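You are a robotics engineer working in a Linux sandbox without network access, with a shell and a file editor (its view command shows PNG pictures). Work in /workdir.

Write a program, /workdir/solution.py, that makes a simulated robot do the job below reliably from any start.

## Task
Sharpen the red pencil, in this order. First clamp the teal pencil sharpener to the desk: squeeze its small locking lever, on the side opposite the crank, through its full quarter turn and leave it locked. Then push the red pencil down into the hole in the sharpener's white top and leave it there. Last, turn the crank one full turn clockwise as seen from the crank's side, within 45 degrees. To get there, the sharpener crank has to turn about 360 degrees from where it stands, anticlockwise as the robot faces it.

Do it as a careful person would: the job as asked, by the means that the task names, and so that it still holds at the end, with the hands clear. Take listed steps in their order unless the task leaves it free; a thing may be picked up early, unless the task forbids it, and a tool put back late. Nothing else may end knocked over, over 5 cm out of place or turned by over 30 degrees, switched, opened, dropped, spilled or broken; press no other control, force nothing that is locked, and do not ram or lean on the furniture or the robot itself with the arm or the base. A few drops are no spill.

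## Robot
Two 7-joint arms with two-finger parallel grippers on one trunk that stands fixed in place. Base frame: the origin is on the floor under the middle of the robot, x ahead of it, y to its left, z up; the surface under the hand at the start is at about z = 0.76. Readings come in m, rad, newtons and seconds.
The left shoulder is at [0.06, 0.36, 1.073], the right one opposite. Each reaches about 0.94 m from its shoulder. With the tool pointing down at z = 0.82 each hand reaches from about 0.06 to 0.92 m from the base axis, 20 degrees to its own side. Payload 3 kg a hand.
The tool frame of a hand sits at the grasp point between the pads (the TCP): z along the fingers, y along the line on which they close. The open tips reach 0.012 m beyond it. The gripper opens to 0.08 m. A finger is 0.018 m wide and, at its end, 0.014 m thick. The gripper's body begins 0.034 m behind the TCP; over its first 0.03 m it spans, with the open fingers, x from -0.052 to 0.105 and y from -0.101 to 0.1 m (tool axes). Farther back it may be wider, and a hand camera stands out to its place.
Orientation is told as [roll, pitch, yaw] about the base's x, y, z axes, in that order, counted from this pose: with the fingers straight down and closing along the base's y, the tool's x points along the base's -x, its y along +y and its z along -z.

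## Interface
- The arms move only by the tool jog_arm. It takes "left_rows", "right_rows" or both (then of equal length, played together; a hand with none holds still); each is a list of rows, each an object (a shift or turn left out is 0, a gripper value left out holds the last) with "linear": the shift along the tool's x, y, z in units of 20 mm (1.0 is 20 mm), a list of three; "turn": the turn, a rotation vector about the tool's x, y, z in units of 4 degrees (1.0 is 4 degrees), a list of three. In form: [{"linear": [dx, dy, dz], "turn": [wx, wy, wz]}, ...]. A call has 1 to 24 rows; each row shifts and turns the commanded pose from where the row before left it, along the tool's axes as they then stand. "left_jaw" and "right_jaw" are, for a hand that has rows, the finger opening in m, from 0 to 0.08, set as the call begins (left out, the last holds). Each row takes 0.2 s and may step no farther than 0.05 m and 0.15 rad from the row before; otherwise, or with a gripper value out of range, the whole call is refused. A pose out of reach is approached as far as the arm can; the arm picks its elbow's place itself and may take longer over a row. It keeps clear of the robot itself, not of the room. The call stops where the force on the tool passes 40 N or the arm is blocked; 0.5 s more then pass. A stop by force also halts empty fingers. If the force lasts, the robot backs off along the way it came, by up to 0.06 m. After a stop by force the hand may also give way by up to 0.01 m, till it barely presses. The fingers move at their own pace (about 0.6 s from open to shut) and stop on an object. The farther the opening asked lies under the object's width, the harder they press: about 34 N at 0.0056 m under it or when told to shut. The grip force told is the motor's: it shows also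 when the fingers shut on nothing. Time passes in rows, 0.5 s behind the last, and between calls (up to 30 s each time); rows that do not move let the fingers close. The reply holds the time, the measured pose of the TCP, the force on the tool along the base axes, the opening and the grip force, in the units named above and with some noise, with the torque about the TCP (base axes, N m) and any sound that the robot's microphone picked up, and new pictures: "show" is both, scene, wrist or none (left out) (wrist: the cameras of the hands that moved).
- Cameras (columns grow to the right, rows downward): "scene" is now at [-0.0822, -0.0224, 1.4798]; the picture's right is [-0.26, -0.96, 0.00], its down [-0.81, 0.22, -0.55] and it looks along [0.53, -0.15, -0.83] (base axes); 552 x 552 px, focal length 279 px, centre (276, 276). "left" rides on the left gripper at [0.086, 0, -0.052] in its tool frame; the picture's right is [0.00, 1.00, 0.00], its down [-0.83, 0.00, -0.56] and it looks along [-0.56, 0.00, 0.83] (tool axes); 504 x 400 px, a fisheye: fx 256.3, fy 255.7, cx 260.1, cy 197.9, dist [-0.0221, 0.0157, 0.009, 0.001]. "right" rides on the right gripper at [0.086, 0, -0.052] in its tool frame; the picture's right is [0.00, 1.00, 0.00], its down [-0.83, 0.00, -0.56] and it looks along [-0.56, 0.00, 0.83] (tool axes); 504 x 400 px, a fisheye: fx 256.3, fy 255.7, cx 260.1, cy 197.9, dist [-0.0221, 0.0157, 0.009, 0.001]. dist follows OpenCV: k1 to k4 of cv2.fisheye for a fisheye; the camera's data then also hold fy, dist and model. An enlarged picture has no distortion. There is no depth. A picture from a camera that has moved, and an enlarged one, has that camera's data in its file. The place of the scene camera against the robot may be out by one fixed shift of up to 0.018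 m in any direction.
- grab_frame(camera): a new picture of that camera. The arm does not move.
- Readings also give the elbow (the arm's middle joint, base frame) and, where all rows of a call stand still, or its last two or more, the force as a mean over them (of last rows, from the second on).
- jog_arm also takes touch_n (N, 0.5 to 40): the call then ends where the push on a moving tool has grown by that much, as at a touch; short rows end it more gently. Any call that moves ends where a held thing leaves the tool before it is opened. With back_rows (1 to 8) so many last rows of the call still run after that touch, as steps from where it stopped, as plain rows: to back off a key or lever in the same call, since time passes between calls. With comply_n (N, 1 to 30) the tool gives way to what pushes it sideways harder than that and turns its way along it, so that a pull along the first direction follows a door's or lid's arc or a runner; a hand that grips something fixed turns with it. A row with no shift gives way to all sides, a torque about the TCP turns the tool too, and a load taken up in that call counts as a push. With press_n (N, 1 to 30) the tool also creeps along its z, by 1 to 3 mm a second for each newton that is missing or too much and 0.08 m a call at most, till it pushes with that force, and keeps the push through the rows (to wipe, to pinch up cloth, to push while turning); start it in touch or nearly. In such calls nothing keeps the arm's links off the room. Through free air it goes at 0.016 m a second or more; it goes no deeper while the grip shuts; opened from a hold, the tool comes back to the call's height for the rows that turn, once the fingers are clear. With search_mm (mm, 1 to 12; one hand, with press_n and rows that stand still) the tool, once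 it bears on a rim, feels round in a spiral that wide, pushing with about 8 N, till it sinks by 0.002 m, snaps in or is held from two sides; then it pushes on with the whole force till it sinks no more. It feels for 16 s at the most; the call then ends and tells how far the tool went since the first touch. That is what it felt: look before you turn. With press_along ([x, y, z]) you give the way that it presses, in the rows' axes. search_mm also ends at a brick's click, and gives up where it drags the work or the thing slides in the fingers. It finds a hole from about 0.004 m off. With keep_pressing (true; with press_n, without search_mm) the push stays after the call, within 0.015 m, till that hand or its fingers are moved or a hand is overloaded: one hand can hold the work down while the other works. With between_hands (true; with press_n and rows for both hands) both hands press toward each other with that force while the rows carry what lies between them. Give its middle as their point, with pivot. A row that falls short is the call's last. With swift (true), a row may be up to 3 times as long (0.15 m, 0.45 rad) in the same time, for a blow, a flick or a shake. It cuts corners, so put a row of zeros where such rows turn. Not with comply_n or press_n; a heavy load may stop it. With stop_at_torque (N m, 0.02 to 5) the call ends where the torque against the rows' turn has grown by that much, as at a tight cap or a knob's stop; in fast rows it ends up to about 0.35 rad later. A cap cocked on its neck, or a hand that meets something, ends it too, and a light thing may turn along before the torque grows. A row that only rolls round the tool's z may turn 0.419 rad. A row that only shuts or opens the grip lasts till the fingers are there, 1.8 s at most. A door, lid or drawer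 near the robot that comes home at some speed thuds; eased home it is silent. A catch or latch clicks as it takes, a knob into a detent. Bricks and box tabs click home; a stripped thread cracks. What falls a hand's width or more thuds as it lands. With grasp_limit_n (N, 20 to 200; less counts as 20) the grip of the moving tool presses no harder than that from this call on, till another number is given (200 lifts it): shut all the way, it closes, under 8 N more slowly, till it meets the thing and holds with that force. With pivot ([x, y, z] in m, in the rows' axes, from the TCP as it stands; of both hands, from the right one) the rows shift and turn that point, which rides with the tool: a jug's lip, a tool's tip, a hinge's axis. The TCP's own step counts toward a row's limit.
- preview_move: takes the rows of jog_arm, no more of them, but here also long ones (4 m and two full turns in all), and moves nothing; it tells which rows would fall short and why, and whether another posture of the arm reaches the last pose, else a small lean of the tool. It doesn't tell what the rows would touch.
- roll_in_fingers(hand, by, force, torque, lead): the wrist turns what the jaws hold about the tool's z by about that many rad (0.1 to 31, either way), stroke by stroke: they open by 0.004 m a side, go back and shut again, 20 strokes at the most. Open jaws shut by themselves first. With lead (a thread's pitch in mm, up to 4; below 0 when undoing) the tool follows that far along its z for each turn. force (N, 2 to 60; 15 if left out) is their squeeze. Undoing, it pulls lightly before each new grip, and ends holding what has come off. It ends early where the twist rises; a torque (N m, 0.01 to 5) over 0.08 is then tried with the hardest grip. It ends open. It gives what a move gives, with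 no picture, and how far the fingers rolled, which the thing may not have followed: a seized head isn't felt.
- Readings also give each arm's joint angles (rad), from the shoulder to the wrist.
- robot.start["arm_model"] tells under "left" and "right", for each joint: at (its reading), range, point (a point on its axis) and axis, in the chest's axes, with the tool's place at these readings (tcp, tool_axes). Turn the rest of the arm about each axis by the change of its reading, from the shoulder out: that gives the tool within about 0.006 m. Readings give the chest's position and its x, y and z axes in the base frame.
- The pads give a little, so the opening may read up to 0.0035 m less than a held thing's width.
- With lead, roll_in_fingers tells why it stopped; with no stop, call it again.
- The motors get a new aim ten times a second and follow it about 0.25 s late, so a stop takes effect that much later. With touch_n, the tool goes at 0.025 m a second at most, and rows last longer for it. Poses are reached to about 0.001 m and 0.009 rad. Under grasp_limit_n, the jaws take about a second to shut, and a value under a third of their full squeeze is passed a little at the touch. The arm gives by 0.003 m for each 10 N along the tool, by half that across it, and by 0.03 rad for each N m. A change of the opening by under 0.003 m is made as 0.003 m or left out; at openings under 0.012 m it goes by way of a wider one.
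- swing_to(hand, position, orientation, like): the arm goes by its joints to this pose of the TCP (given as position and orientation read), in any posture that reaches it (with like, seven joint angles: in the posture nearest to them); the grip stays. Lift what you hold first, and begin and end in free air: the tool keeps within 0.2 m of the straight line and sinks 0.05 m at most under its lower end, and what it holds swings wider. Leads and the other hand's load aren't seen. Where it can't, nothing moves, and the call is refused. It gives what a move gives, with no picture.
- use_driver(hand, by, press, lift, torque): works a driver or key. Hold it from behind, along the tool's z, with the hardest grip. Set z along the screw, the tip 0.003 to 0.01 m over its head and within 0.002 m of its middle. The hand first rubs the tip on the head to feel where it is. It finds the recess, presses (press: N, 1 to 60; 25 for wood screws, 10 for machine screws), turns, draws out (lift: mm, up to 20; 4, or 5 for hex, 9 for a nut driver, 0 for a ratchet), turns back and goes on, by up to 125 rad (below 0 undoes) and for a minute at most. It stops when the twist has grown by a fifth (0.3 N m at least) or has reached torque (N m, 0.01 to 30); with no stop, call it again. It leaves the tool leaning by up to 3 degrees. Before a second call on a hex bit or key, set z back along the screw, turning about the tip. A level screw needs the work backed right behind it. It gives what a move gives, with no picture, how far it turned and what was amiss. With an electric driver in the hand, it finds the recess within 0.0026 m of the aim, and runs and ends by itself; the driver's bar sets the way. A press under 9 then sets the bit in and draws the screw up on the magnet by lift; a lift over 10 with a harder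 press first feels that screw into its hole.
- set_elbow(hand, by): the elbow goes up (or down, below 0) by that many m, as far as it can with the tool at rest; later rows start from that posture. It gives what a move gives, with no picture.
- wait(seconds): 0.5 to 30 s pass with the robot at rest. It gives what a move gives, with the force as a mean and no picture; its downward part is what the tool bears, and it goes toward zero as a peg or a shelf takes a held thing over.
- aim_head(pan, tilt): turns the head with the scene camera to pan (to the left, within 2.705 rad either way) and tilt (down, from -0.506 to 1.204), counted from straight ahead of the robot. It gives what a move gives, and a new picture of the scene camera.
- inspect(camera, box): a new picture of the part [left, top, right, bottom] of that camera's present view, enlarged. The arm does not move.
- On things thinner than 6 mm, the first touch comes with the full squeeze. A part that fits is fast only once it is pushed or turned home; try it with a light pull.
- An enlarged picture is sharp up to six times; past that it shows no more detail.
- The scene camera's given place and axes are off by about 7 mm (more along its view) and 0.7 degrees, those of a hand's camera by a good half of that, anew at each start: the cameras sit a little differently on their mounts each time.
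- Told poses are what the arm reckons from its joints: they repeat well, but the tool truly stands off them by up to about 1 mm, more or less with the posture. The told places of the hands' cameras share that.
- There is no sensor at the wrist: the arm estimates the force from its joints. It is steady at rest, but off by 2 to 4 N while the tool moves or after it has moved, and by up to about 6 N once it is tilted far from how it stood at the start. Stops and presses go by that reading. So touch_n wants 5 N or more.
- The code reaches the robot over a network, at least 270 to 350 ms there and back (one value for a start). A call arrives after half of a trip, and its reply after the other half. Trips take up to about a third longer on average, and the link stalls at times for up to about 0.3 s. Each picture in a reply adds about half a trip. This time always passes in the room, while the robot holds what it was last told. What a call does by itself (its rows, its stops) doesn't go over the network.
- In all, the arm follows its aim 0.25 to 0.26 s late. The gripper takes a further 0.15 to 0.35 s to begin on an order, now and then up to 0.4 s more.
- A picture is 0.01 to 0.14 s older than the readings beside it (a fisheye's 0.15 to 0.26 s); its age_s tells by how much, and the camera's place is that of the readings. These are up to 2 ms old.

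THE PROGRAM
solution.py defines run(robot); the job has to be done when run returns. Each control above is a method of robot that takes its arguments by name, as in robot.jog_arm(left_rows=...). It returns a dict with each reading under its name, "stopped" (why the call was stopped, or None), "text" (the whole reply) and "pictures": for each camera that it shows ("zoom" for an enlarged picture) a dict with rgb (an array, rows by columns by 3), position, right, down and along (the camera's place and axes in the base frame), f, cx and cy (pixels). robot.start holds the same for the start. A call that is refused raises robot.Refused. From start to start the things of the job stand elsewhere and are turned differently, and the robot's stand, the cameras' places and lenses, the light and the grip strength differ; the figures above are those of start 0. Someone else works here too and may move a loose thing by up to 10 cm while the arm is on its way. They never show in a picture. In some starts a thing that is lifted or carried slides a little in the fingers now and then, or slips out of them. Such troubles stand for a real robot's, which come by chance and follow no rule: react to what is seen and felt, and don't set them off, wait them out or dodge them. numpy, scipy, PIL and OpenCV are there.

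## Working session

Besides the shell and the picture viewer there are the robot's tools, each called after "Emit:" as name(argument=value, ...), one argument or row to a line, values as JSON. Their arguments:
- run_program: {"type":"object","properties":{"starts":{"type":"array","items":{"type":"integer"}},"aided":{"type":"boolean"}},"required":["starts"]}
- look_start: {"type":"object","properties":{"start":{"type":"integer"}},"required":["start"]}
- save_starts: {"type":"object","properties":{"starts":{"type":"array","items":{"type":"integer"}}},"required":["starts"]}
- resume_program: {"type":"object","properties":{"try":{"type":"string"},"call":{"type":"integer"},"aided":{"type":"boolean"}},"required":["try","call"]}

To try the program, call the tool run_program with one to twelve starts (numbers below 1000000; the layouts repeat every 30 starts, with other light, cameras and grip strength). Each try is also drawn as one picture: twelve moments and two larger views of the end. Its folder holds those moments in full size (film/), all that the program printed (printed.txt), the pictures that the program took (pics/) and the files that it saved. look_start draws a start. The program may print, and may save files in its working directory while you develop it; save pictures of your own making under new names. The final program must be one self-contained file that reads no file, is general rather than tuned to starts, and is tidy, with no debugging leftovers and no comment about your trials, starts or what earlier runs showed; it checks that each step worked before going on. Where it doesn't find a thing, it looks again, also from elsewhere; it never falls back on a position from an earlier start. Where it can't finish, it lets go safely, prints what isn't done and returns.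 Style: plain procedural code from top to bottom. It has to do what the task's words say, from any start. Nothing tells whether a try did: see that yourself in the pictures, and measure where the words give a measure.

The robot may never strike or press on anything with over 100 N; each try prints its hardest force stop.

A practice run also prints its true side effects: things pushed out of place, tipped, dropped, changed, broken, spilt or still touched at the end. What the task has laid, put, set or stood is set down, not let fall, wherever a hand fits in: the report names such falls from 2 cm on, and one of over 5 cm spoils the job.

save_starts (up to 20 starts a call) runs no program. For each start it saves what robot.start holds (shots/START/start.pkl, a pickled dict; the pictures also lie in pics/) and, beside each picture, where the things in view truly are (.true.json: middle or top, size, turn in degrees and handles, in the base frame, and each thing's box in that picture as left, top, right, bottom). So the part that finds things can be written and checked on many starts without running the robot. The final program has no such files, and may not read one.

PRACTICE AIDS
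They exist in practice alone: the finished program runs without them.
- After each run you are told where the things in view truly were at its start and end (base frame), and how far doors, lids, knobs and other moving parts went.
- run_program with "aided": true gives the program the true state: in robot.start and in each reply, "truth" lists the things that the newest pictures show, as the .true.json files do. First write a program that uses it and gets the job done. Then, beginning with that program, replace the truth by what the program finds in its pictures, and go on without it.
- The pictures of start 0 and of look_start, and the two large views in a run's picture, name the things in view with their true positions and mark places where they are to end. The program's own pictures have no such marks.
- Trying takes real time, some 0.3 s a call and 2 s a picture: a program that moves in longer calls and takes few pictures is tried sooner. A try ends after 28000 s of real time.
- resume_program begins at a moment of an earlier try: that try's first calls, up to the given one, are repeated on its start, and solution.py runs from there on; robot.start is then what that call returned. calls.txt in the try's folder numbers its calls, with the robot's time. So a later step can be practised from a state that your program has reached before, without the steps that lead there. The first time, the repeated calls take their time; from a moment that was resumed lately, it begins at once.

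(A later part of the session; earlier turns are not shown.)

Emit:
run_program(
  starts=[151,150,155,157,159,160,162,163,165,167],
)

```text
start 151: the program ran to its end; ended at 587 s after 256 calls; force stops 0; side effects: none; picture: runs/030_start151/film.png
truly, at the start (base frame, m): suction lever middle [0.68, -0.117, 0.803], turned to 0.0 degrees (shut 0.0, open 90.0); coloured pencil middle [0.415, -0.289, 0.763], turned -111.0 degrees; sharpener hole top [0.636, -0.126, 0.845], turned -79.0 degrees; sharpener crank middle [0.585, -0.136, 0.851], turned to 0.0 degrees (shut 0.0, open 360.0); desk lamp middle [0.865, 0.025, 0.988], turned -20.0 degrees; reading record card middle [0.56, -0.345, 0.76], turned -90.0 degrees; scribbled card middle [0.6, 0.26, 0.76], its own corners [[0.544, 0.309, 0.76], [0.583, 0.188, 0.76], [0.656, 0.211, 0.76], [0.617, 0.332, 0.76]], 100% lying open; coloured pencil middle [0.45, -0.451, 0.763], turned 90.0 degrees; pencil sharpener middle [0.636, -0.126, 0.82], turned -79.0 degrees; rubber stamp middle [0.67, -0.27, 0.799], turned -78.0 degrees; shavings tray middle [0.634, -0.115, 0.789], turned -79.0 degrees; coloured pencil middle [0.38, -0.501, 0.763], turned 90.0 degrees; notepad middle [0.56, -0.49, 0.764], turned -88.0 degrees; dial middle [0.74, -0.16, 0.808], turned to 0.0 degrees (shut 0.0, open 355.0); reading timer middle [0.74, -0.16, 0.777], turned -90.0 degrees; coin middle [0.68, -0.46, 0.761], turned 0.0 degrees
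truly, at the end (base frame, m): suction lever middle [0.639, -0.058, 0.782], turned to 90.0 degrees (shut 0.0, open 90.0); coloured pencil middle [0.605, -0.098, 0.919], turned -4.0 degrees; sharpener hole top [0.61, -0.098, 0.845], turned -61.0 degrees; sharpener crank middle [0.564, -0.122, 0.85], turned to 356.2 degrees (shut 0.0, open 360.0); the mystery of the old mill cover middle [0.462, 0.468, 0.804], turned to -0.0 degrees (shut 0.0, open 178.0); coloured pencil middle [0.45, -0.451, 0.763], turned 90.0 degrees; paperback book middle [0.462, 0.468, 0.799], turned -49.0 degrees; coloured pencil middle [0.38, -0.501, 0.763], turned 90.0 degrees; hattie and the kite cover middle [0.46, 0.466, 0.794], turned to -0.0 degrees (shut 0.0, open 178.0); tied bunch of flowers middle [0.326, 0.658, 0.993], turned 0.0 degrees; paperback book middle [0.46, 0.466, 0.787], turned -49.0 degrees; paperback book middle [0.46, 0.466, 0.778], turned -49.0 degrees; puzzle club cover middle [0.459, 0.465, 0.775], turned to -0.0 degrees (shut 0.0, open 178.0); paperback book middle [0.459, 0.465, 0.772], turned -48.0 degrees; the lilac summer cover middle [0.458, 0.464, 0.769], turned to -0.0 degrees (shut 0.0, open 178.0); paperback book middle [0.457, 0.464, 0.764], turned -49.0 degrees
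truly, parts that move: suction lever turns from 0 (shut) to 90 (open) degrees: 0 at the start, 0 to 90 on the way, 90 at the end; sharpener crank turns from 0 (shut) to 360 (open) degrees: 0 at the start, 0 to 356.3 on the way, 356.2 at the end; dial turns from 0 (shut) to 355 (open) degrees: 0 at the start, 0 to 0 on the way, 0 at the end; the mystery of the old mill cover turns from 0 (shut) to 178 (open) degrees: -0 at the start, -0 to -0 on the way, -0 at the end; hattie and the kite cover turns from 0 (shut) to 178 (open) degrees: -0 at the start, -0 to -0 on the way, -0 at the end; puzzle club cover turns from 0 (shut) to 178 (open) degrees: -0 at the start, -0 to -0 on the way, -0 at the end; the lilac summer cover turns from 0 (shut) to 178 (open) degrees: -0 at the start, -0 to -0 on the way, -0 at the end; winding key turns from 0 (shut) to 1440 (open) degrees: -0 at the start, -0 to -0 on the way, -0 at the end
Setback: the pencil is no longer where it was
Done: the sharpener is clamped, the pencil is in and the crank has made its turn.

start 150: the program ran to its end; ended at 609 s after 258 calls; force stops 0; side effects: none; picture: runs/030_start150/film.png
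truly, at the start (base frame, m): suction lever middle [0.575, -0.057, 0.803], turned to 0.0 degrees (shut 0.0, open 90.0); coloured pencil middle [0.407, 0.075, 0.763], turned -155.0 degrees; sharpener hole top [0.617, -0.072, 0.845], turned 71.0 degrees; sharpener crank middle [0.666, -0.089, 0.851], turned to 0.0 degrees (shut 0.0, open 360.0); scribbled card middle [0.6, 0.26, 0.76], its own corners [[0.544, 0.309, 0.76], [0.583, 0.188, 0.76], [0.656, 0.211, 0.76], [0.617, 0.332, 0.76]], 100% lying open; reading record card middle [0.56, -0.345, 0.76], turned -90.0 degrees; desk lamp middle [0.865, 0.025, 0.988], turned -20.0 degrees; pencil sharpener middle [0.617, -0.072, 0.82], turned 71.0 degrees; rubber stamp middle [0.67, -0.27, 0.799], turned -78.0 degrees; shavings tray middle [0.613, -0.082, 0.789], turned 71.0 degrees; coloured pencil middle [0.45, -0.451, 0.763], turned 90.0 degrees; house drawing middle [0.77, 0.44, 0.76], its own corners [[0.696, 0.545, 0.76], [0.696, 0.335, 0.76], [0.844, 0.335, 0.761], [0.844, 0.545, 0.76]], 100% lying open; the mystery of the old mill cover middle [0.462, 0.468, 0.804], turned to -0.0 degrees (shut 0.0, open 178.0); dial middle [0.74, -0.16, 0.808], turned to 0.0 degrees (shut 0.0, open 355.0); paperback book middle [0.462, 0.468, 0.799], turned -49.0 degrees; hattie and the kite cover middle [0.46, 0.466, 0.794], turned to -0.0 degrees (shut 0.0, open 178.0)
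truly, at the end (base frame, m): suction lever middle [0.534, -0.092, 0.782], turned to 90.0 degrees (shut 0.0, open 90.0); coloured pencil middle [0.574, -0.077, 0.918], turned 42.0 degrees; sharpener hole top [0.579, -0.072, 0.845], turned 89.0 degrees; sharpener crank middle [0.631, -0.078, 0.85], turned to 350.0 degrees (shut 0.0, open 360.0); the mystery of the old mill cover middle [0.462, 0.468, 0.804], turned to -0.0 degrees (shut 0.0, open 178.0); coloured pencil middle [0.45, -0.451, 0.763], turned 90.0 degrees; coloured pencil middle [0.38, -0.501, 0.763], turned 90.0 degrees; paperback book middle [0.462, 0.468, 0.799], turned -49.0 degrees; hattie and the kite cover middle [0.46, 0.466, 0.794], turned to -0.0 degrees (shut 0.0, open 178.0); tied bunch of flowers middle [0.326, 0.658, 0.993], turned 0.0 degrees; paperback book middle [0.46, 0.466, 0.787], turned -49.0 degrees; paperback book middle [0.46, 0.466, 0.778], turned -49.0 degrees; puzzle club cover middle [0.459, 0.465, 0.775], turned to -0.0 degrees (shut 0.0, open 178.0); paperback book middle [0.459, 0.465, 0.772], turned -48.0 degrees; the lilac summer cover middle [0.458, 0.464, 0.769], turned to -0.0 degrees (shut 0.0, open 178.0); paperback book middle [0.457, 0.464, 0.764], turned -49.0 degrees
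truly, parts that move: suction lever turns from 0 (shut) to 90 (open) degrees: 0 at the start, 0 to 90 on the way, 90 at the end; sharpener crank turns from 0 (shut) to 360 (open) degrees: 0 at the start, -5.6 to 350.2 on the way, 350 at the end; the mystery of the old mill cover turns from 0 (shut) to 178 (open) degrees: -0 at the start, -0 to -0 on the way, -0 at the end; dial turns from 0 (shut) to 355 (open) degrees: 0 at the start, 0 to 0 on the way, 0 at the end; hattie and the kite cover turns from 0 (shut) to 178 (open) degrees: -0 at the start, -0 to -0 on the way, -0 at the end; puzzle club cover turns from 0 (shut) to 178 (open) degrees: -0 at the start, -0 to -0 on the way, -0 at the end; the lilac summer cover turns from 0 (shut) to 178 (open) degrees: -0 at the start, -0 to -0 on the way, -0 at the end; winding key turns from 0 (shut) to 1440 (open) degrees: -0 at the start, -0 to -0 on the way, -0 at the end
Setback: the pencil is no longer where it was
Done: the sharpener is clamped, the pencil is in and the crank has made its turn.

start 155: the program ran to its end; ended at 424 s after 206 calls; force stops 0; side effects: none; picture: runs/030_start155/film.png
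truly, at the start (base frame, m): suction lever middle [0.646, 0.038, 0.803], turned to 0.0 degrees (shut 0.0, open 90.0); coloured pencil middle [0.283, 0.0, 0.763], turned 117.0 degrees; sharpener hole top [0.609, 0.013, 0.845], turned -56.0 degrees; sharpener crank middle [0.566, -0.016, 0.851], turned to 0.0 degrees (shut 0.0, open 360.0); dial middle [0.74, -0.16, 0.808], turned to 0.0 degrees (shut 0.0, open 355.0); rubber stamp middle [0.67, -0.27, 0.799], turned -78.0 degrees; the mystery of the old mill cover middle [0.462, 0.468, 0.804], turned to -0.0 degrees (shut 0.0, open 178.0); paperback book middle [0.462, 0.468, 0.799], turned -49.0 degrees; reading timer middle [0.74, -0.16, 0.777], turned -90.0 degrees; hattie and the kite cover middle [0.46, 0.466, 0.794], turned to -0.0 degrees (shut 0.0, open 178.0); pencil sharpener middle [0.609, 0.013, 0.82], turned -56.0 degrees; paperback book middle [0.46, 0.466, 0.787], turned -49.0 degrees; scribbled card middle [0.6, 0.26, 0.76], its own corners [[0.544, 0.309, 0.76], [0.583, 0.188, 0.76], [0.656, 0.211, 0.76], [0.617, 0.332, 0.76]], 100% lying open; paperback book middle [0.46, 0.466, 0.778], turned -49.0 degrees; puzzle club cover middle [0.459, 0.465, 0.775], turned to -0.0 degrees (shut 0.0, open 178.0); paperback book middle [0.459, 0.465, 0.772], turned -48.0 degrees
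truly, at the end (base frame, m): suction lever middle [0.634, 0.055, 0.782], turned to 90.0 degrees (shut 0.0, open 90.0); coloured pencil middle [0.606, 0.009, 0.919], turned 55.0 degrees; sharpener hole top [0.609, 0.013, 0.845], turned -55.0 degrees; sharpener crank middle [0.564, -0.014, 0.85], turned to 350.2 degrees (shut 0.0, open 360.0); the mystery of the old mill cover middle [0.462, 0.468, 0.804], turned to -0.0 degrees (shut 0.0, open 178.0); coloured pencil middle [0.45, -0.451, 0.763], turned 90.0 degrees; paperback book middle [0.462, 0.468, 0.799], turned -49.0 degrees; coloured pencil middle [0.38, -0.501, 0.763], turned 90.0 degrees; hattie and the kite cover middle [0.46, 0.466, 0.794], turned to -0.0 degrees (shut 0.0, open 178.0); tied bunch of flowers middle [0.326, 0.658, 0.993], turned 0.0 degrees; paperback book middle [0.46, 0.466, 0.787], turned -49.0 degrees; paperback book middle [0.46, 0.466, 0.778], turned -49.0 degrees; puzzle club cover middle [0.459, 0.465, 0.775], turned to -0.0 degrees (shut 0.0, open 178.0); paperback book middle [0.459, 0.465, 0.772], turned -48.0 degrees; the lilac summer cover middle [0.458, 0.464, 0.769], turned to -0.0 degrees (shut 0.0, open 178.0); paperback book middle [0.457, 0.464, 0.764], turned -49.0 degrees
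truly, parts that move: suction lever turns from 0 (shut) to 90 (open) degrees: 0 at the start, 0 to 90 on the way, 90 at the end; sharpener crank turns from 0 (shut) to 360 (open) degrees: 0 at the start, -0.3 to 350.4 on the way, 350.2 at the end; dial turns from 0 (shut) to 355 (open) degrees: 0 at the start, 0 to 0 on the way, 0 at the end; the mystery of the old mill cover turns from 0 (shut) to 178 (open) degrees: -0 at the start, -0 to -0 on the way, -0 at the end; hattie and the kite cover turns from 0 (shut) to 178 (open) degrees: -0 at the start, -0 to -0 on the way, -0 at the end; puzzle club cover turns from 0 (shut) to 178 (open) degrees: -0 at the start, -0 to -0 on the way, -0 at the end; the lilac summer cover turns from 0 (shut) to 178 (open) degrees: -0 at the start, -0 to -0 on the way, -0 at the end; winding key turns from 0 (shut) to 1440 (open) degrees: -0 at the start, -0 to -0 on the way, -0 at the end
Done: the sharpener is clamped, the pencil is in and the crank has made its turn.

start 157: the program ran to its end; ended at 494 s after 227 calls; force stops 0; side effects: none; picture: runs/030_start157/film.png
truly, at the start (base frame, m): suction lever middle [0.635, 0.077, 0.803], turned to 0.0 degrees (shut 0.0, open 90.0); coloured pencil middle [0.377, -0.273, 0.763], turned -94.0 degrees; sharpener hole top [0.594, 0.058, 0.845], turned -65.0 degrees; sharpener crank middle [0.547, 0.036, 0.851], turned to 0.0 degrees (shut 0.0, open 360.0); rubber stamp middle [0.67, -0.27, 0.799], turned -78.0 degrees; dial middle [0.74, -0.16, 0.808], turned to 0.0 degrees (shut 0.0, open 355.0); reading timer middle [0.74, -0.16, 0.777], turned -90.0 degrees; reading record card middle [0.56, -0.345, 0.76], turned -90.0 degrees; scribbled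 card middle [0.6, 0.26, 0.76], its own corners [[0.544, 0.309, 0.76], [0.583, 0.188, 0.76], [0.656, 0.211, 0.76], [0.617, 0.332, 0.76]], 100% lying open; pencil sharpener middle [0.594, 0.058, 0.82], turned -65.0 degrees; ink pad middle [0.734, -0.37, 0.767], turned 0.0 degrees; shavings tray middle [0.589, 0.068, 0.789], turned -65.0 degrees; ink pad lid middle [0.81, -0.37, 0.772], turned to 180.0 degrees (shut 0.0, open 180.0); coin middle [0.68, -0.46, 0.761], turned 0.0 degrees; the mystery of the old mill cover middle [0.462, 0.468, 0.804], turned to -0.0 degrees (shut 0.0, open 178.0); sponge middle [0.86, -0.18, 0.776]
truly, at the end (base frame, m): suction lever middle [0.62, 0.102, 0.782], turned to 90.0 degrees (shut 0.0, open 90.0); coloured pencil middle [0.592, 0.057, 0.919], turned 90.0 degrees; sharpener hole top [0.592, 0.062, 0.845], turned -60.0 degrees; sharpener crank middle [0.545, 0.039, 0.85], turned to 352.0 degrees (shut 0.0, open 360.0); the mystery of the old mill cover middle [0.462, 0.468, 0.804], turned to -0.0 degrees (shut 0.0, open 178.0); coloured pencil middle [0.45, -0.451, 0.763], turned 90.0 degrees; coloured pencil middle [0.38, -0.501, 0.763], turned 90.0 degrees; paperback book middle [0.462, 0.468, 0.799], turned -49.0 degrees; hattie and the kite cover middle [0.46, 0.466, 0.794], turned to -0.0 degrees (shut 0.0, open 178.0); tied bunch of flowers middle [0.326, 0.658, 0.993], turned 0.0 degrees; paperback book middle [0.46, 0.466, 0.787], turned -49.0 degrees; paperback book middle [0.46, 0.466, 0.778], turned -49.0 degrees; paperback book middle [0.459, 0.465, 0.772], turned -48.0 degrees; the lilac summer cover middle [0.458, 0.464, 0.769], turned to -0.0 degrees (shut 0.0, open 178.0); paperback book middle [0.457, 0.464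, 0.764], turned -49.0 degrees; notepad middle [0.56, -0.49, 0.764], turned -88.0 degrees
truly, parts that move: suction lever turns from 0 (shut) to 90 (open) degrees: 0 at the start, 0 to 90 on the way, 90 at the end; sharpener crank turns from 0 (shut) to 360 (open) degrees: 0 at the start, -4.5 to 352.1 on the way, 352 at the end; dial turns from 0 (shut) to 355 (open) degrees: 0 at the start, 0 to 0 on the way, 0 at the end; ink pad lid turns from 0 (shut) to 180 (open) degrees: 180 at the start, 180 to 180 on the way, 180 at the end; the mystery of the old mill cover turns from 0 (shut) to 178 (open) degrees: -0 at the start, -0 to -0 on the way, -0 at the end; hattie and the kite cover turns from 0 (shut) to 178 (open) degrees: -0 at the start, -0 to -0 on the way, -0 at the end; puzzle club cover turns from 0 (shut) to 178 (open) degrees: -0 at the start, -0 to -0 on the way, -0 at the end; the lilac summer cover turns from 0 (shut) to 178 (open) degrees: -0 at the start, -0 to -0 on the way, -0 at the end
Setback: the right arm was stopped on its way: stopped in row 3 (right hand): the force on the tool changed by as much as was asked; the commanded pose now lies on the row's line, as far along as the tool got
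Done: the sharpener is clamped, the pencil is in and the crank has made its turn.

start 159: the program ran to its end; ended at 463 s after 210 calls; force stops 0; side effects: none; picture: runs/030_start159/film.png
truly, at the start (base frame, m): coloured pencil middle [0.264, -0.08, 0.763], turned -103.0 degrees; sharpener hole top [0.635, 0.043, 0.845], turned -70.0 degrees; sharpener crank middle [0.586, 0.025, 0.851], turned to 0.0 degrees (shut 0.0, open 360.0); rubber stamp middle [0.67, -0.22, 0.799], turned -78.0 degrees; reading record card middle [0.56, -0.295, 0.76], turned -90.0 degrees; scribbled card middle [0.6, 0.31, 0.76], its own corners [[0.544, 0.359, 0.76], [0.583, 0.238, 0.76], [0.656, 0.261, 0.76], [0.617, 0.382, 0.76]], 100% lying open; pencil sharpener middle [0.635, 0.043, 0.82], turned -70.0 degrees; the mystery of the old mill cover middle [0.462, 0.518, 0.804], turned to -0.0 degrees (shut 0.0, open 178.0); dial middle [0.74, -0.11, 0.808], turned to 0.0 degrees (shut 0.0, open 355.0); paperback book middle [0.462, 0.518, 0.799], turned -49.0 degrees; hattie and the kite cover middle [0.46, 0.516, 0.794], turned to -0.0 degrees (shut 0.0, open 178.0); paperback book middle [0.46, 0.516, 0.787], turned -49.0 degrees; paperback book middle [0.46, 0.516, 0.778], turned -49.0 degrees; coloured pencil middle [0.45, -0.401, 0.763], turned 90.0 degrees; puzzle club cover middle [0.459, 0.515, 0.775], turned to -0.0 degrees (shut 0.0, open 178.0); paperback book middle [0.459, 0.515, 0.772], turned -48.0 degrees
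truly, at the end (base frame, m): suction lever middle [0.669, 0.078, 0.782], turned to 90.0 degrees (shut 0.0, open 90.0); coloured pencil middle [0.635, 0.043, 0.919], turned 46.0 degrees; sharpener hole top [0.635, 0.043, 0.845], turned -70.0 degrees; sharpener crank middle [0.584, 0.029, 0.85], turned to 347.8 degrees (shut 0.0, open 360.0); coloured pencil middle [0.38, -0.451, 0.763], turned 90.0 degrees; coloured pencil middle [0.45, -0.401, 0.763], turned 90.0 degrees; the mystery of the old mill cover middle [0.462, 0.518, 0.804], turned to -0.0 degrees (shut 0.0, open 178.0); paperback book middle [0.462, 0.518, 0.799], turned -49.0 degrees; hattie and the kite cover middle [0.46, 0.516, 0.794], turned to -0.0 degrees (shut 0.0, open 178.0); paperback book middle [0.46, 0.516, 0.787], turned -49.0 degrees; notepad middle [0.56, -0.44, 0.764], turned -88.0 degrees; paperback book middle [0.46, 0.516, 0.778], turned -49.0 degrees; felt board eraser middle [0.555, -0.56, 0.776], turned 8.0 degrees; paperback book middle [0.459, 0.515, 0.772], turned -48.0 degrees; the lilac summer cover middle [0.458, 0.514, 0.769], turned to -0.0 degrees (shut 0.0, open 178.0); paperback book middle [0.457, 0.514, 0.764], turned -49.0 degrees
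truly, parts that move: sharpener crank turns from 0 (shut) to 360 (open) degrees: 0 at the start, -2.4 to 348 on the way, 347.8 at the end; the mystery of the old mill cover turns from 0 (shut) to 178 (open) degrees: -0 at the start, -0 to -0 on the way, -0 at the end; dial turns from 0 (shut) to 355 (open) degrees: 0 at the start, 0 to 0 on the way, 0 at the end; hattie and the kite cover turns from 0 (shut) to 178 (open) degrees: -0 at the start, -0 to -0 on the way, -0 at the end; puzzle club cover turns from 0 (shut) to 178 (open) degrees: -0 at the start, -0 to -0 on the way, -0 at the end; the lilac summer cover turns from 0 (shut) to 178 (open) degrees: -0 at the start, -0 to -0 on the way, -0 at the end; winding key turns from 0 (shut) to 1440 (open) degrees: -0 at the start, -0 to -0 on the way, -0 at the end; music box lid turns from 0 (shut) to 100 (open) degrees: -0 at the start, -0 to -0 on the way, -0 at the end
Done: the sharpener is clamped, the pencil is in and the crank has made its turn.

start 160: the program ran to its end; ended at 435 s after 203 calls; force stops 0; side effects: none; picture: runs/030_start160/film.png
truly, at the start (base frame, m): suction lever middle [0.683, 0.124, 0.803], turned to 0.0 degrees (shut 0.0, open 90.0); coloured pencil middle [0.483, -0.075, 0.763], turned -25.0 degrees; sharpener hole top [0.683, 0.079, 0.845], turned 0.0 degrees; sharpener crank middle [0.683, 0.027, 0.851], turned to 0.0 degrees (shut 0.0, open 360.0); scribbled card middle [0.65, 0.26, 0.76], its own corners [[0.594, 0.309, 0.76], [0.633, 0.188, 0.76], [0.706, 0.211, 0.76], [0.667, 0.332, 0.76]], 100% lying open; dial middle [0.79, -0.16, 0.808], turned to 0.0 degrees (shut 0.0, open 355.0); pencil sharpener middle [0.683, 0.079, 0.82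], turned 0.0 degrees; rubber stamp middle [0.72, -0.27, 0.799], turned -78.0 degrees; the mystery of the old mill cover middle [0.512, 0.468, 0.804], turned to -0.0 degrees (shut 0.0, open 178.0); reading timer middle [0.79, -0.16, 0.777], turned -90.0 degrees; paperback book middle [0.512, 0.468, 0.799], turned -49.0 degrees; shavings tray middle [0.672, 0.079, 0.789], turned 0.0 degrees; hattie and the kite cover middle [0.51, 0.466, 0.794], turned to -0.0 degrees (shut 0.0, open 178.0); paperback book middle [0.51, 0.466, 0.787], turned -49.0 degrees; paperback book middle [0.51, 0.466, 0.778], turned -49.0 degrees; puzzle club cover middle [0.509, 0.465, 0.775], turned to -0.0 degrees (shut 0.0, open 178.0)
truly, at the end (base frame, m): suction lever middle [0.662, 0.124, 0.782], turned to 90.0 degrees (shut 0.0, open 90.0); coloured pencil middle [0.679, 0.081, 0.919], turned -20.0 degrees; sharpener hole top [0.683, 0.079, 0.845], turned 0.0 degrees; sharpener crank middle [0.682, 0.027, 0.851], turned to 356.7 degrees (shut 0.0, open 360.0); coloured pencil middle [0.43, -0.501, 0.763], turned 90.0 degrees; tied bunch of flowers middle [0.376, 0.658, 0.993], turned 0.0 degrees; coloured pencil middle [0.5, -0.451, 0.763], turned 90.0 degrees; the mystery of the old mill cover middle [0.512, 0.468, 0.804], turned to -0.0 degrees (shut 0.0, open 178.0); paperback book middle [0.512, 0.468, 0.799], turned -49.0 degrees; hattie and the kite cover middle [0.51, 0.466, 0.794], turned to -0.0 degrees (shut 0.0, open 178.0); paperback book middle [0.51, 0.466, 0.787], turned -49.0 degrees; paperback book middle [0.51, 0.466, 0.778], turned -49.0 degrees; puzzle club cover middle [0.509, 0.465, 0.775], turned to -0.0 degrees (shut 0.0, open 178.0); paperback book middle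 [0.509, 0.465, 0.772], turned -48.0 degrees; the lilac summer cover middle [0.508, 0.464, 0.769], turned to -0.0 degrees (shut 0.0, open 178.0); paperback book middle [0.507, 0.464, 0.764], turned -49.0 degrees
truly, parts that move: suction lever turns from 0 (shut) to 90 (open) degrees: 0 at the start, 0 to 90 on the way, 90 at the end; sharpener crank turns from 0 (shut) to 360 (open) degrees: 0 at the start, -1.8 to 356.7 on the way, 356.7 at the end; dial turns from 0 (shut) to 355 (open) degrees: 0 at the start, 0 to 0 on the way, 0 at the end; the mystery of the old mill cover turns from 0 (shut) to 178 (open) degrees: -0 at the start, -0 to -0 on the way, -0 at the end; hattie and the kite cover turns from 0 (shut) to 178 (open) degrees: -0 at the start, -0 to -0 on the way, -0 at the end; puzzle club cover turns from 0 (shut) to 178 (open) degrees: -0 at the start, -0 to -0 on the way, -0 at the end; the lilac summer cover turns from 0 (shut) to 178 (open) degrees: -0 at the start, -0 to -0 on the way, -0 at the end; desk lamp switch slides from 0 (shut) to 2 (open) mm: -0 at the start, -0 to -0 on the way, -0 at the end
Done: the sharpener is clamped, the pencil is in and the crank has made its turn.

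start 162: the program ran to its end; ended at 456 s after 208 calls; force stops 0; side effects: none; picture: runs/030_start162/film.png
truly, at the start (base frame, m): suction lever middle [0.626, 0.111, 0.803], turned to 0.0 degrees (shut 0.0, open 90.0); coloured pencil middle [0.418, -0.258, 0.763], turned -29.0 degrees; sharpener hole top [0.59, 0.085, 0.845], turned -54.0 degrees; sharpener crank middle [0.548, 0.054, 0.851], turned to 0.0 degrees (shut 0.0, open 360.0); pencil sharpener middle [0.59, 0.085, 0.82], turned -54.0 degrees; shavings tray middle [0.584, 0.094, 0.789], turned -54.0 degrees; scribbled card middle [0.6, 0.26, 0.76], its own corners [[0.544, 0.309, 0.76], [0.583, 0.188, 0.76], [0.656, 0.211, 0.76], [0.617, 0.332, 0.76]], 100% lying open; the mystery of the old mill cover middle [0.462, 0.468, 0.804], turned to -0.0 degrees (shut 0.0, open 178.0); paperback book middle [0.462, 0.468, 0.799], turned -49.0 degrees; hattie and the kite cover middle [0.46, 0.466, 0.794], turned to -0.0 degrees (shut 0.0, open 178.0); paperback book middle [0.46, 0.466, 0.787], turned -49.0 degrees; paperback book middle [0.46, 0.466, 0.778], turned -49.0 degrees; puzzle club cover middle [0.459, 0.465, 0.775], turned to -0.0 degrees (shut 0.0, open 178.0); paperback book middle [0.459, 0.465, 0.772], turned -48.0 degrees; the lilac summer cover middle [0.458, 0.464, 0.769], turned to -0.0 degrees (shut 0.0, open 178.0); rubber stamp middle [0.67, -0.27, 0.799], turned -78.0 degrees
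truly, at the end (base frame, m): suction lever middle [0.613, 0.128, 0.782], turned to 90.0 degrees (shut 0.0, open 90.0); coloured pencil middle [0.59, 0.083, 0.919], turned 60.0 degrees; sharpener hole top [0.59, 0.084, 0.845], turned -53.0 degrees; sharpener crank middle [0.545, 0.057, 0.85], turned to 344.4 degrees (shut 0.0, open 360.0); the mystery of the old mill cover middle [0.462, 0.468, 0.804], turned to -0.0 degrees (shut 0.0, open 178.0); coloured pencil middle [0.45, -0.451, 0.763], turned 90.0 degrees; coloured pencil middle [0.38, -0.501, 0.763], turned 90.0 degrees; paperback book middle [0.462, 0.468, 0.799], turned -49.0 degrees; hattie and the kite cover middle [0.46, 0.466, 0.794], turned to -0.0 degrees (shut 0.0, open 178.0); tied bunch of flowers middle [0.326, 0.658, 0.993], turned 0.0 degrees; paperback book middle [0.46, 0.466, 0.787], turned -49.0 degrees; paperback book middle [0.46, 0.466, 0.778], turned -49.0 degrees; puzzle club cover middle [0.459, 0.465, 0.775], turned to -0.0 degrees (shut 0.0, open 178.0); paperback book middle [0.459, 0.465, 0.772], turned -48.0 degrees; the lilac summer cover middle [0.458, 0.464, 0.769], turned to -0.0 degrees (shut 0.0, open 178.0); paperback book middle [0.457, 0.464, 0.764], turned -49.0 degrees
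truly, parts that move: suction lever turns from 0 (shut) to 90 (open) degrees: 0 at the start, 0 to 90 on the way, 90 at the end; sharpener crank turns from 0 (shut) to 360 (open) degrees: 0 at the start, -0.6 to 344.6 on the way, 344.4 at the end; the mystery of the old mill cover turns from 0 (shut) to 178 (open) degrees: -0 at the start, -0 to -0 on the way, -0 at the end; hattie and the kite cover turns from 0 (shut) to 178 (open) degrees: -0 at the start, -0 to -0 on the way, -0 at the end; puzzle club cover turns from 0 (shut) to 178 (open) degrees: -0 at the start, -0 to -0 on the way, -0 at the end; the lilac summer cover turns from 0 (shut) to 178 (open) degrees: -0 at the start, -0 to -0 on the way, -0 at the end; dial turns from 0 (shut) to 355 (open) degrees: 0 at the start, 0 to 0 on the way, 0 at the end; winding key turns from 0 (shut) to 1440 (open) degrees: -0 at the start, -0 to -0 on the way, -0 at the end
Done: the sharpener is clamped, the pencil is in and the crank has made its turn.

start 163: the program ran to its end; ended at 538 s after 232 calls; force stops 0; side effects: none; picture: runs/030_start163/film.png
truly, at the start (base frame, m): coloured pencil middle [0.426, -0.163, 0.763], turned 82.0 degrees; sharpener hole top [0.603, -0.021, 0.845], turned -95.0 degrees; sharpener crank middle [0.551, -0.016, 0.851], turned to 0.0 degrees (shut 0.0, open 360.0); pencil sharpener middle [0.603, -0.021, 0.82], turned -95.0 degrees; scribbled card middle [0.6, 0.21, 0.76], its own corners [[0.544, 0.259, 0.76], [0.583, 0.138, 0.76], [0.656, 0.161, 0.76], [0.617, 0.282, 0.76]], 100% lying open; shavings tray middle [0.604, -0.01, 0.789], turned -95.0 degrees; the mystery of the old mill cover middle [0.462, 0.418, 0.804], turned to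 -0.0 degrees (shut 0.0, open 178.0); paperback book middle [0.462, 0.418, 0.799], turned -49.0 degrees; hattie and the kite cover middle [0.46, 0.416, 0.794], turned to -0.0 degrees (shut 0.0, open 178.0); paperback book middle [0.46, 0.416, 0.787], turned -49.0 degrees; paperback book middle [0.46, 0.416, 0.778], turned -49.0 degrees; puzzle club cover middle [0.459, 0.415, 0.775], turned to -0.0 degrees (shut 0.0, open 178.0); rubber stamp middle [0.67, -0.32, 0.799], turned -78.0 degrees; paperback book middle [0.459, 0.415, 0.772], turned -48.0 degrees; the lilac summer cover middle [0.458, 0.414, 0.769], turned to -0.0 degrees (shut 0.0, open 178.0); paperback book middle [0.457, 0.414, 0.764], turned -49.0 degrees
truly, at the end (base frame, m): suction lever middle [0.614, -0.025, 0.782], turned to 90.0 degrees (shut 0.0, open 90.0); coloured pencil middle [0.568, -0.017, 0.919], turned -126.0 degrees; sharpener hole top [0.565, -0.022, 0.845], turned -119.0 degrees; sharpener crank middle [0.521, 0.007, 0.85], turned to 350.3 degrees (shut 0.0, open 360.0); tied bunch of flowers middle [0.326, 0.608, 0.993], turned 0.0 degrees; the mystery of the old mill cover middle [0.462, 0.418, 0.804], turned to -0.0 degrees (shut 0.0, open 178.0); paperback book middle [0.462, 0.418, 0.799], turned -49.0 degrees; hattie and the kite cover middle [0.46, 0.416, 0.794], turned to -0.0 degrees (shut 0.0, open 178.0); paperback book middle [0.46, 0.416, 0.787], turned -49.0 degrees; paperback book middle [0.46, 0.416, 0.778], turned -49.0 degrees; puzzle club cover middle [0.459, 0.415, 0.775], turned to -0.0 degrees (shut 0.0, open 178.0); paperback book middle [0.459, 0.415, 0.772], turned -48.0 degrees; coloured pencil middle [0.45, -0.501, 0.763], turned 90.0 degrees; the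 lilac summer cover middle [0.458, 0.414, 0.769], turned to -0.0 degrees (shut 0.0, open 178.0); paperback book middle [0.457, 0.414, 0.764], turned -49.0 degrees; coloured pencil middle [0.38, -0.551, 0.763], turned 90.0 degrees
truly, parts that move: sharpener crank turns from 0 (shut) to 360 (open) degrees: 0 at the start, -2.7 to 350.5 on the way, 350.3 at the end; the mystery of the old mill cover turns from 0 (shut) to 178 (open) degrees: -0 at the start, -0 to -0 on the way, -0 at the end; hattie and the kite cover turns from 0 (shut) to 178 (open) degrees: -0 at the start, -0 to -0 on the way, -0 at the end; puzzle club cover turns from 0 (shut) to 178 (open) degrees: -0 at the start, -0 to -0 on the way, -0 at the end; the lilac summer cover turns from 0 (shut) to 178 (open) degrees: -0 at the start, -0 to -0 on the way, -0 at the end; dial turns from 0 (shut) to 355 (open) degrees: 0 at the start, 0 to 0 on the way, 0 at the end; suction lever turns from 0 (shut) to 90 (open) degrees: 0 at the start, 0 to 90 on the way, 90 at the end; desk lamp switch slides from 0 (shut) to 2 (open) mm: -0 at the start, -0 to -0 on the way, -0 at the end
Done: the sharpener is clamped, the pencil is in and the crank has made its turn.

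start 165: the program ran to its end; ended at 1808 s after 773 calls; force stops 1, the hardest at 48 N; side effects: blue pencil was pushed out of place; picture: runs/030_start165/film.png
truly, at the start (base frame, m): suction lever middle [0.564, 0.142, 0.803], turned to 0.0 degrees (shut 0.0, open 90.0); coloured pencil middle [0.328, -0.231, 0.763], turned -167.0 degrees; sharpener hole top [0.606, 0.126, 0.845], turned 70.0 degrees; sharpener crank middle [0.655, 0.108, 0.851], turned to 0.0 degrees (shut 0.0, open 360.0); pencil sharpener middle [0.606, 0.126, 0.82], turned 70.0 degrees; scribbled card middle [0.6, 0.31, 0.76], its own corners [[0.544, 0.359, 0.76], [0.583, 0.238, 0.76], [0.656, 0.261, 0.76], [0.617, 0.382, 0.76]], 100% lying open; shavings tray middle [0.602, 0.116, 0.789], turned 70.0 degrees; rubber stamp middle [0.67, -0.22, 0.799], turned -78.0 degrees; dial middle [0.74, -0.11, 0.808], turned to 0.0 degrees (shut 0.0, open 355.0); reading timer middle [0.74, -0.11, 0.777], turned -90.0 degrees; the mystery of the old mill cover middle [0.462, 0.518, 0.804], turned to -0.0 degrees (shut 0.0, open 178.0); paperback book middle [0.462, 0.518, 0.799], turned -49.0 degrees; hattie and the kite cover middle [0.46, 0.516, 0.794], turned to -0.0 degrees (shut 0.0, open 178.0); paperback book middle [0.46, 0.516, 0.787], turned -49.0 degrees; ink pad middle [0.734, -0.32, 0.767], turned 0.0 degrees; paperback book middle [0.46, 0.516, 0.778], turned -49.0 degrees
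truly, at the end (base frame, m): suction lever middle [0.557, 0.122, 0.782], turned to 90.0 degrees (shut 0.0, open 90.0); coloured pencil middle [0.299, -0.278, 0.763], turned -170.0 degrees; sharpener hole top [0.606, 0.126, 0.845], turned 70.0 degrees; sharpener crank middle [0.655, 0.108, 0.851], turned to 0.0 degrees (shut 0.0, open 360.0); coloured pencil middle [0.38, -0.451, 0.763], turned 90.0 degrees; the mystery of the old mill cover middle [0.467, 0.52, 0.804], turned to -0.0 degrees (shut 0.0, open 178.0); paperback book middle [0.466, 0.52, 0.799], turned -49.0 degrees; hattie and the kite cover middle [0.463, 0.517, 0.794], turned to -0.0 degrees (shut 0.0, open 178.0); notepad middle [0.56, -0.44, 0.764], turned -88.0 degrees; paperback book middle [0.463, 0.517, 0.787], turned -49.0 degrees; paperback book middle [0.462, 0.516, 0.778], turned -49.0 degrees; coloured pencil middle [0.329, -0.229, 0.763], turned -168.0 degrees; puzzle club cover middle [0.461, 0.516, 0.775], turned to -0.0 degrees (shut 0.0, open 178.0); felt board eraser middle [0.555, -0.56, 0.776], turned 8.0 degrees; paperback book middle [0.46, 0.516, 0.772], turned -48.0 degrees; the lilac summer cover middle [0.458, 0.514, 0.769], turned to -0.0 degrees (shut 0.0, open 178.0)
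truly, parts that move: suction lever turns from 0 (shut) to 90 (open) degrees: 0 at the start, 0 to 90 on the way, 90 at the end; sharpener crank turns from 0 (shut) to 360 (open) degrees: 0 at the start, 0 to 0 on the way, 0 at the end; dial turns from 0 (shut) to 355 (open) degrees: 0 at the start, 0 to 0 on the way, 0 at the end; the mystery of the old mill cover turns from 0 (shut) to 178 (open) degrees: -0 at the start, -0 to -0 on the way, -0 at the end; hattie and the kite cover turns from 0 (shut) to 178 (open) degrees: -0 at the start, -0 to -0 on the way, -0 at the end; ink pad lid turns from 0 (shut) to 180 (open) degrees: 180 at the start, 180 to 180 on the way, 180 at the end; puzzle club cover turns from 0 (shut) to 178 (open) degrees: -0 at the start, -0 to -0 on the way, -0 at the end; the lilac summer cover turns from 0 (shut) to 178 (open) degrees: -0 at the start, -0 to -0 on the way, -0 at the end
Setback: the pencil is no longer where it was
Setback: the pencil is no longer where it was
Setback: the pencil in the fingers is not to be seen
Setback: the red pencil is not to be seen
Setback: the right arm has too little room
Setback: the red pencil is not to be seen
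Setback: the red pencil is not to be seen
Setback: the pencil is no longer where it was
Setback: the red pencil is not to be seen
Setback: the right arm has too little room
Setback: the red pencil is not to be seen
Setback: the fingers missed the pencil
Setback: the red pencil is not to be seen
Setback: the right arm has too little room
Setback: the pencil is no longer where it was
Not done: putting the pencil in, turning the crank (the pencil would not go in).

start 167: the program ran to its end; ended at 550 s after 253 calls; force stops 0; side effects: none; picture: runs/030_start167/film.png
truly, at the start (base frame, m): suction lever middle [0.655, 0.057, 0.803], turned to 0.0 degrees (shut 0.0, open 90.0); coloured pencil middle [0.304, 0.076, 0.763], turned -128.0 degrees; sharpener hole top [0.61, 0.052, 0.845], turned -83.0 degrees; sharpener crank middle [0.558, 0.046, 0.851], turned to 0.0 degrees (shut 0.0, open 360.0); the mystery of the old mill cover middle [0.462, 0.468, 0.804], turned to -0.0 degrees (shut 0.0, open 178.0); paperback book middle [0.462, 0.468, 0.799], turned -49.0 degrees; hattie and the kite cover middle [0.46, 0.466, 0.794], turned to -0.0 degrees (shut 0.0, open 178.0); paperback book middle [0.46, 0.466, 0.787], turned -49.0 degrees; paperback book middle [0.46, 0.466, 0.778], turned -49.0 degrees; puzzle club cover middle [0.459, 0.465, 0.775], turned to -0.0 degrees (shut 0.0, open 178.0); paperback book middle [0.459, 0.465, 0.772], turned -48.0 degrees; the lilac summer cover middle [0.458, 0.464, 0.769], turned to -0.0 degrees (shut 0.0, open 178.0); paperback book middle [0.457, 0.464, 0.764], turned -49.0 degrees; tied bunch of flowers middle [0.326, 0.658, 0.993], turned 0.0 degrees; scribbled card middle [0.6, 0.26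, 0.76], its own corners [[0.544, 0.309, 0.76], [0.583, 0.188, 0.76], [0.656, 0.211, 0.76], [0.617, 0.332, 0.76]], 100% lying open; dial middle [0.74, -0.16, 0.808], turned to 0.0 degrees (shut 0.0, open 355.0)
truly, at the end (base frame, m): suction lever middle [0.652, 0.079, 0.782], turned to 90.0 degrees (shut 0.0, open 90.0); coloured pencil middle [0.608, 0.048, 0.919], turned 69.0 degrees; sharpener hole top [0.61, 0.052, 0.845], turned -83.0 degrees; sharpener crank middle [0.558, 0.049, 0.85], turned to 352.2 degrees (shut 0.0, open 360.0); the mystery of the old mill cover middle [0.462, 0.468, 0.804], turned to -0.0 degrees (shut 0.0, open 178.0); coloured pencil middle [0.45, -0.451, 0.763], turned 90.0 degrees; coloured pencil middle [0.38, -0.501, 0.763], turned 90.0 degrees; paperback book middle [0.462, 0.468, 0.799], turned -49.0 degrees; hattie and the kite cover middle [0.46, 0.466, 0.794], turned to -0.0 degrees (shut 0.0, open 178.0); tied bunch of flowers middle [0.326, 0.658, 0.993], turned 0.0 degrees; paperback book middle [0.46, 0.466, 0.787], turned -49.0 degrees; paperback book middle [0.46, 0.466, 0.778], turned -49.0 degrees; puzzle club cover middle [0.459, 0.465, 0.775], turned to -0.0 degrees (shut 0.0, open 178.0); paperback book middle [0.459, 0.465, 0.772], turned -48.0 degrees; the lilac summer cover middle [0.458, 0.464, 0.769], turned to -0.0 degrees (shut 0.0, open 178.0); paperback book middle [0.457, 0.464, 0.764], turned -49.0 degrees
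truly, parts that move: suction lever turns from 0 (shut) to 90 (open) degrees: 0 at the start, 0 to 90 on the way, 90 at the end; sharpener crank turns from 0 (shut) to 360 (open) degrees: 0 at the start, -1.7 to 354.8 on the way, 352.2 at the end; the mystery of the old mill cover turns from 0 (shut) to 178 (open) degrees: -0 at the start, -0 to -0 on the way, -0 at the end; hattie and the kite cover turns from 0 (shut) to 178 (open) degrees: -0 at the start, -0 to -0 on the way, -0 at the end; puzzle club cover turns from 0 (shut) to 178 (open) degrees: -0 at the start, -0 to -0 on the way, -0 at the end; the lilac summer cover turns from 0 (shut) to 178 (open) degrees: -0 at the start, -0 to -0 on the way, -0 at the end; dial turns from 0 (shut) to 355 (open) degrees: 0 at the start, 0 to 0 on the way, 0 at the end; winding key turns from 0 (shut) to 1440 (open) degrees: -0 at the start, -0 to -0 on the way, -0 at the end
Setback: the pencil is no longer where it was
Setback: the left arm was stopped on its way: stopped in row 4 (left hand): the held thing left the tool; the commanded pose is now the measured one
Done: the sharpener is clamped, the pencil is in and the crank has made its turn.
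```

```bash
cd /workdir; grep -v -E " (park|arrived|press|nudged|swing) " runs/030_start165/dbg.txt | cut -c1-200 | head -90
```

```text
55 spot [602.65 123.43] [0.76 0.8  0.79 0.   0.68 0.72]
91 measured [605.76 125.4 ] err  lever 0 crank -2.869 q [0.91 0.9  0.9  0.79 0.75 0.83] [] [-1.97  3.13 -1.45 -1.31 -1.12 -0.13]
91 places [-0.04]
91 lever 0.8865 right 0 z[-0.38 -0.32 -0.87] yaw-160
110 stayed 0.8583788 [ 4.82  0.5  -3.55]
113 stayed 0.85212755 [ 4.06 -0.7  -3.4 ]
115 push 1.73 lim0.2 arm1.3 z[ 0.56  0.04 -0.83] yaw11 [ 0.88  0.75  0.04  1.59 -0.89  0.77  1.28]
122 stayed 0.8066533 [ 0.17  0.97 -0.11]
125 free [-1.6, -0.3, -0.6] [0.35 0.94]
128 holding 0.003377 [-7.6, -3.6, 30.0] []
133 pushed 0 [1.3, 4.4, 3.9] [0.23 1.1  2.59] [-7.6, -3.5, 30.1]
140 pressed True [-2.0, -2.1, 16.2] [-0.47  0.8  -0.61] []
192 measured [605.72 125.52] err  lever 89.16 crank -3.438 q [0.9  0.91 0.9  0.8  0.76 0.83] [] [-2.13  3.21 -1.35 -1.23 -1.07 -0.34]
192 nudge left 0.7656 z[-0.35 -0.61 -0.71] yaw-140
226 guess scene 40.400753 [ 332.5  -219.75]
232 close right 0 54.143265 [ 328.36 -229.87] [(130.5, np.float64(130.0)), -54.14326477050781]
236 pick left -0.04 0.08441  | 0 
236 pick right -0.04 0.8301 lim0.8 | 0.05811 
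236 pick left 0.04 0.0844  | 0 
236 pick right 0.04 0.8305 lim0.8 | 0.01555 
245 hover [ 325.95 -230.88] [(139.5, np.float64(139.0)), -74.3905029296875]
248 hover None [(107.0, np.float64(106.50000000000001)), 0.0]
248 SETBACK the pencil is no longer where it was
256 over hole scene 0.8349383 [-4.17  5.16 -3.27] 42.5 42
263 over hole left 0.86666155 [-1.27  0.13 -1.47] 84 83.5
263 stands [ 14.   -54.09  44.63] 0.08212 []
270 over hole left 0.895004 [-0.17  1.02 -1.2 ] 25 65.5
270 guess scene 45.980305 [ 304.   -266.25]
277 close right 95 5.473633 [ 299.34 -279.45] [(131.0, np.float64(130.5)), -5.4736328125]
289 guess left 17.265678 [ 448.   -423.75]
293 close right 0 0 None [(119.0, np.float64(118.5)), 0.0]
297 close right 50 66.98685 [ 450.02 -402.  ] [(119.0, np.float64(118.5)), (129.0, np.float64(128.5)), 66.98684692382812]
301 pick left -0.04 5561 miss5545.8 lim1.5 elb2.8 deskB0.6 arm10.2 roomB0.3 | 0 
301 pick right -0.04 0.1585 lim0.2 | 0.06066 
301 pick left 0.04 2220 miss2206.3 lim0.6 elb2.2 deskB0.7 arm10.5 | 0 
301 pick right 0.04 0.158 lim0.2 | 0.01863 
309 hover [ 451.7  -398.75] [(121.0, np.float64(120.5)), 74.08114624023438]
311 hover None [(71.5, np.float64(82.5)), 0.0]
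311 SETBACK the pencil is no longer where it was
319 over hole scene 0.8357109 [-4.18  5.22 -3.26] 45.5 45
327 over hole left 0.8583263 [-1.16 -0.1  -1.41] 79 78.5
327 stands [ 13.97 -53.98  48.64] 0.07761 []
334 over hole left 0.8976873 [-0.35  0.73 -1.  ] 25 65
334 guess scene 45.734386 [ 301.   -267.75]
340 close right 95 6.137375 [ 299.38 -279.66] [(131.0, np.float64(130.5)), -6.1373748779296875]
353 guess left 16.820503 [ 448.   -423.75]
356 close right 0 37.127106 [ 449.87 -401.5 ] [(121.5, np.float64(127.5)), 37.127105712890625]
360 pick left -0.04 4788 miss4771.8 lim1.5 elb2.9 deskB0.6 arm10.2 roomB0.3 | 0 
360 pick right -0.04 0.1569 lim0.2 | 0.0588 
360 pick left 0.04 2272 miss2257.8 lim0.6 elb2.2 deskB0.6 arm10.5 | 0 
360 pick right 0.04 0.1564 lim0.2 | 0.01624 
368 hover None [(119.5, np.float64(119.0)), 0.0]
370 hover None [(86.5, np.float64(86.0)), 0.0]
373 down [-0.2 -0.1  0.2]
377 picked 0.0065
379 insert 0.07893  z[-0.18  0.98 -0.  ] yaw80
387 over hole scene 0.81943834 [-4.11  5.22 -3.19] 71.5 71
387 held scene [ 616.94  187.81 1094.07    0.13] model [606.13 124.4  983.88   0.1 ]
394 over hole left 0.8502146 [-0.96 -0.15 -1.27] 76 75.5
394 held left [ 618.45  196.66 1094.76    0.23] model [606.13 124.4  983.88   0.1 ]
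402 over hole left 0.89931273 [-0.11  0.48 -0.65] 42 55.5
402 held left None model [606.13 124.4  983.88   0.1 ]
415 stopped right stopped in row 13 (right hand): the force on the tool changed by as much as was asked; the commanded pose now lies on the row's line, as far along as the tool got [1.8, -0.9, -0.5]
415 SETBACK the pencil in the fingers is not to be seen
425 over hole scene 0.8356368 [-4.2   5.24 -3.28] 45.5 45
432 over hole left 0.860754 [-1.17  0.17 -1.35] 80 79.5
432 stands [ 14.33 -54.67  48.13] 0.07812 []
439 over hole left 0.89336854 [-0.69  0.63 -1.1 ] 25 65
439 guess scene 46.605175 [ 304.   -266.25]
452 guess left 17.173737 [424.   470.25]
457 close left 0 0 None [(119.5, np.float64(119.5)), 0.0]
460 close left 50 0 None [(119.5, np.float64(119.5)), (159.0, np.float64(168.0)), 0.0]
464 close left 95 0 None [(119.5, np.float64(119.5)), (159.0, np.float64(168.0)), (0.0, 0), 0.0]
470 close left -40 0 None [(119.5, np.float64(119.5)), (159.0, np.float64(168.0)), (0.0, 0), (152.0, np.float64(166.0)), 0.0]
482 guess right 9.426839 [ 212.5  -306.75]
488 guess scene 13.258581 [ 947.5  -447.75]
493 close right 0 0 None [(71.5, np.float64(71.0)), 0.0]
496 close right 50 0 None [(71.5, np.float64(71.0)), (99.5, np.float64(99.0)), 0.0]
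501 close right -40 1.8527412 [1077.   -561.71] [(71.5, np.float64(71.0)), (99.5, np.float64(99.0)), (122.5, np.float64(122.0)), -1.8527412414550781]
515 guess left 8.845415 [770.5  494.25]
519 close left 0 0 None [(50.5, np.float64(91.5)), 0.0]
524 close left 50 0 None [(50.5, np.float64(91.5)), (49.5, np.float64(91.5)), 0.0]
527 close left 95 0 None [(50.5, np.float64(91.5)), (49.5, np.float64(91.5)), (50.0, np.float64(91.5)), 0.0]
532 close left -40 0 None [(50.5, np.float64(91.5)), (49.5, np.float64(91.5)), (50.0, np.float64(91.5)), (50.5, np.float64(91.5)), 0.0]
547 guess right 7.4120145 [ 418.   -204.75]
551 close right 0 0 None [(92.0, np.float64(91.5)), 0.0]
555 close right 50 0 None [(92.0, np.float64(91.5)), (80.5, np.float64(80.0)), 0.0]
559 close right 95 0 None [(92.0, np.float64(91.5)), (80.5, np.float64(80.0)), (91.5, np.float64(91.00000000000001)), 0.0]
564 close right -40 0 None [(92.0, np.float64(91.5)), (80.5, np.float64(80.0)), (91.5, np.float64(91.00000000000001)), (105.5, np.float64(105.00000000000001)), 0.0]
570 SETBACK the red pencil is not to be seen
```

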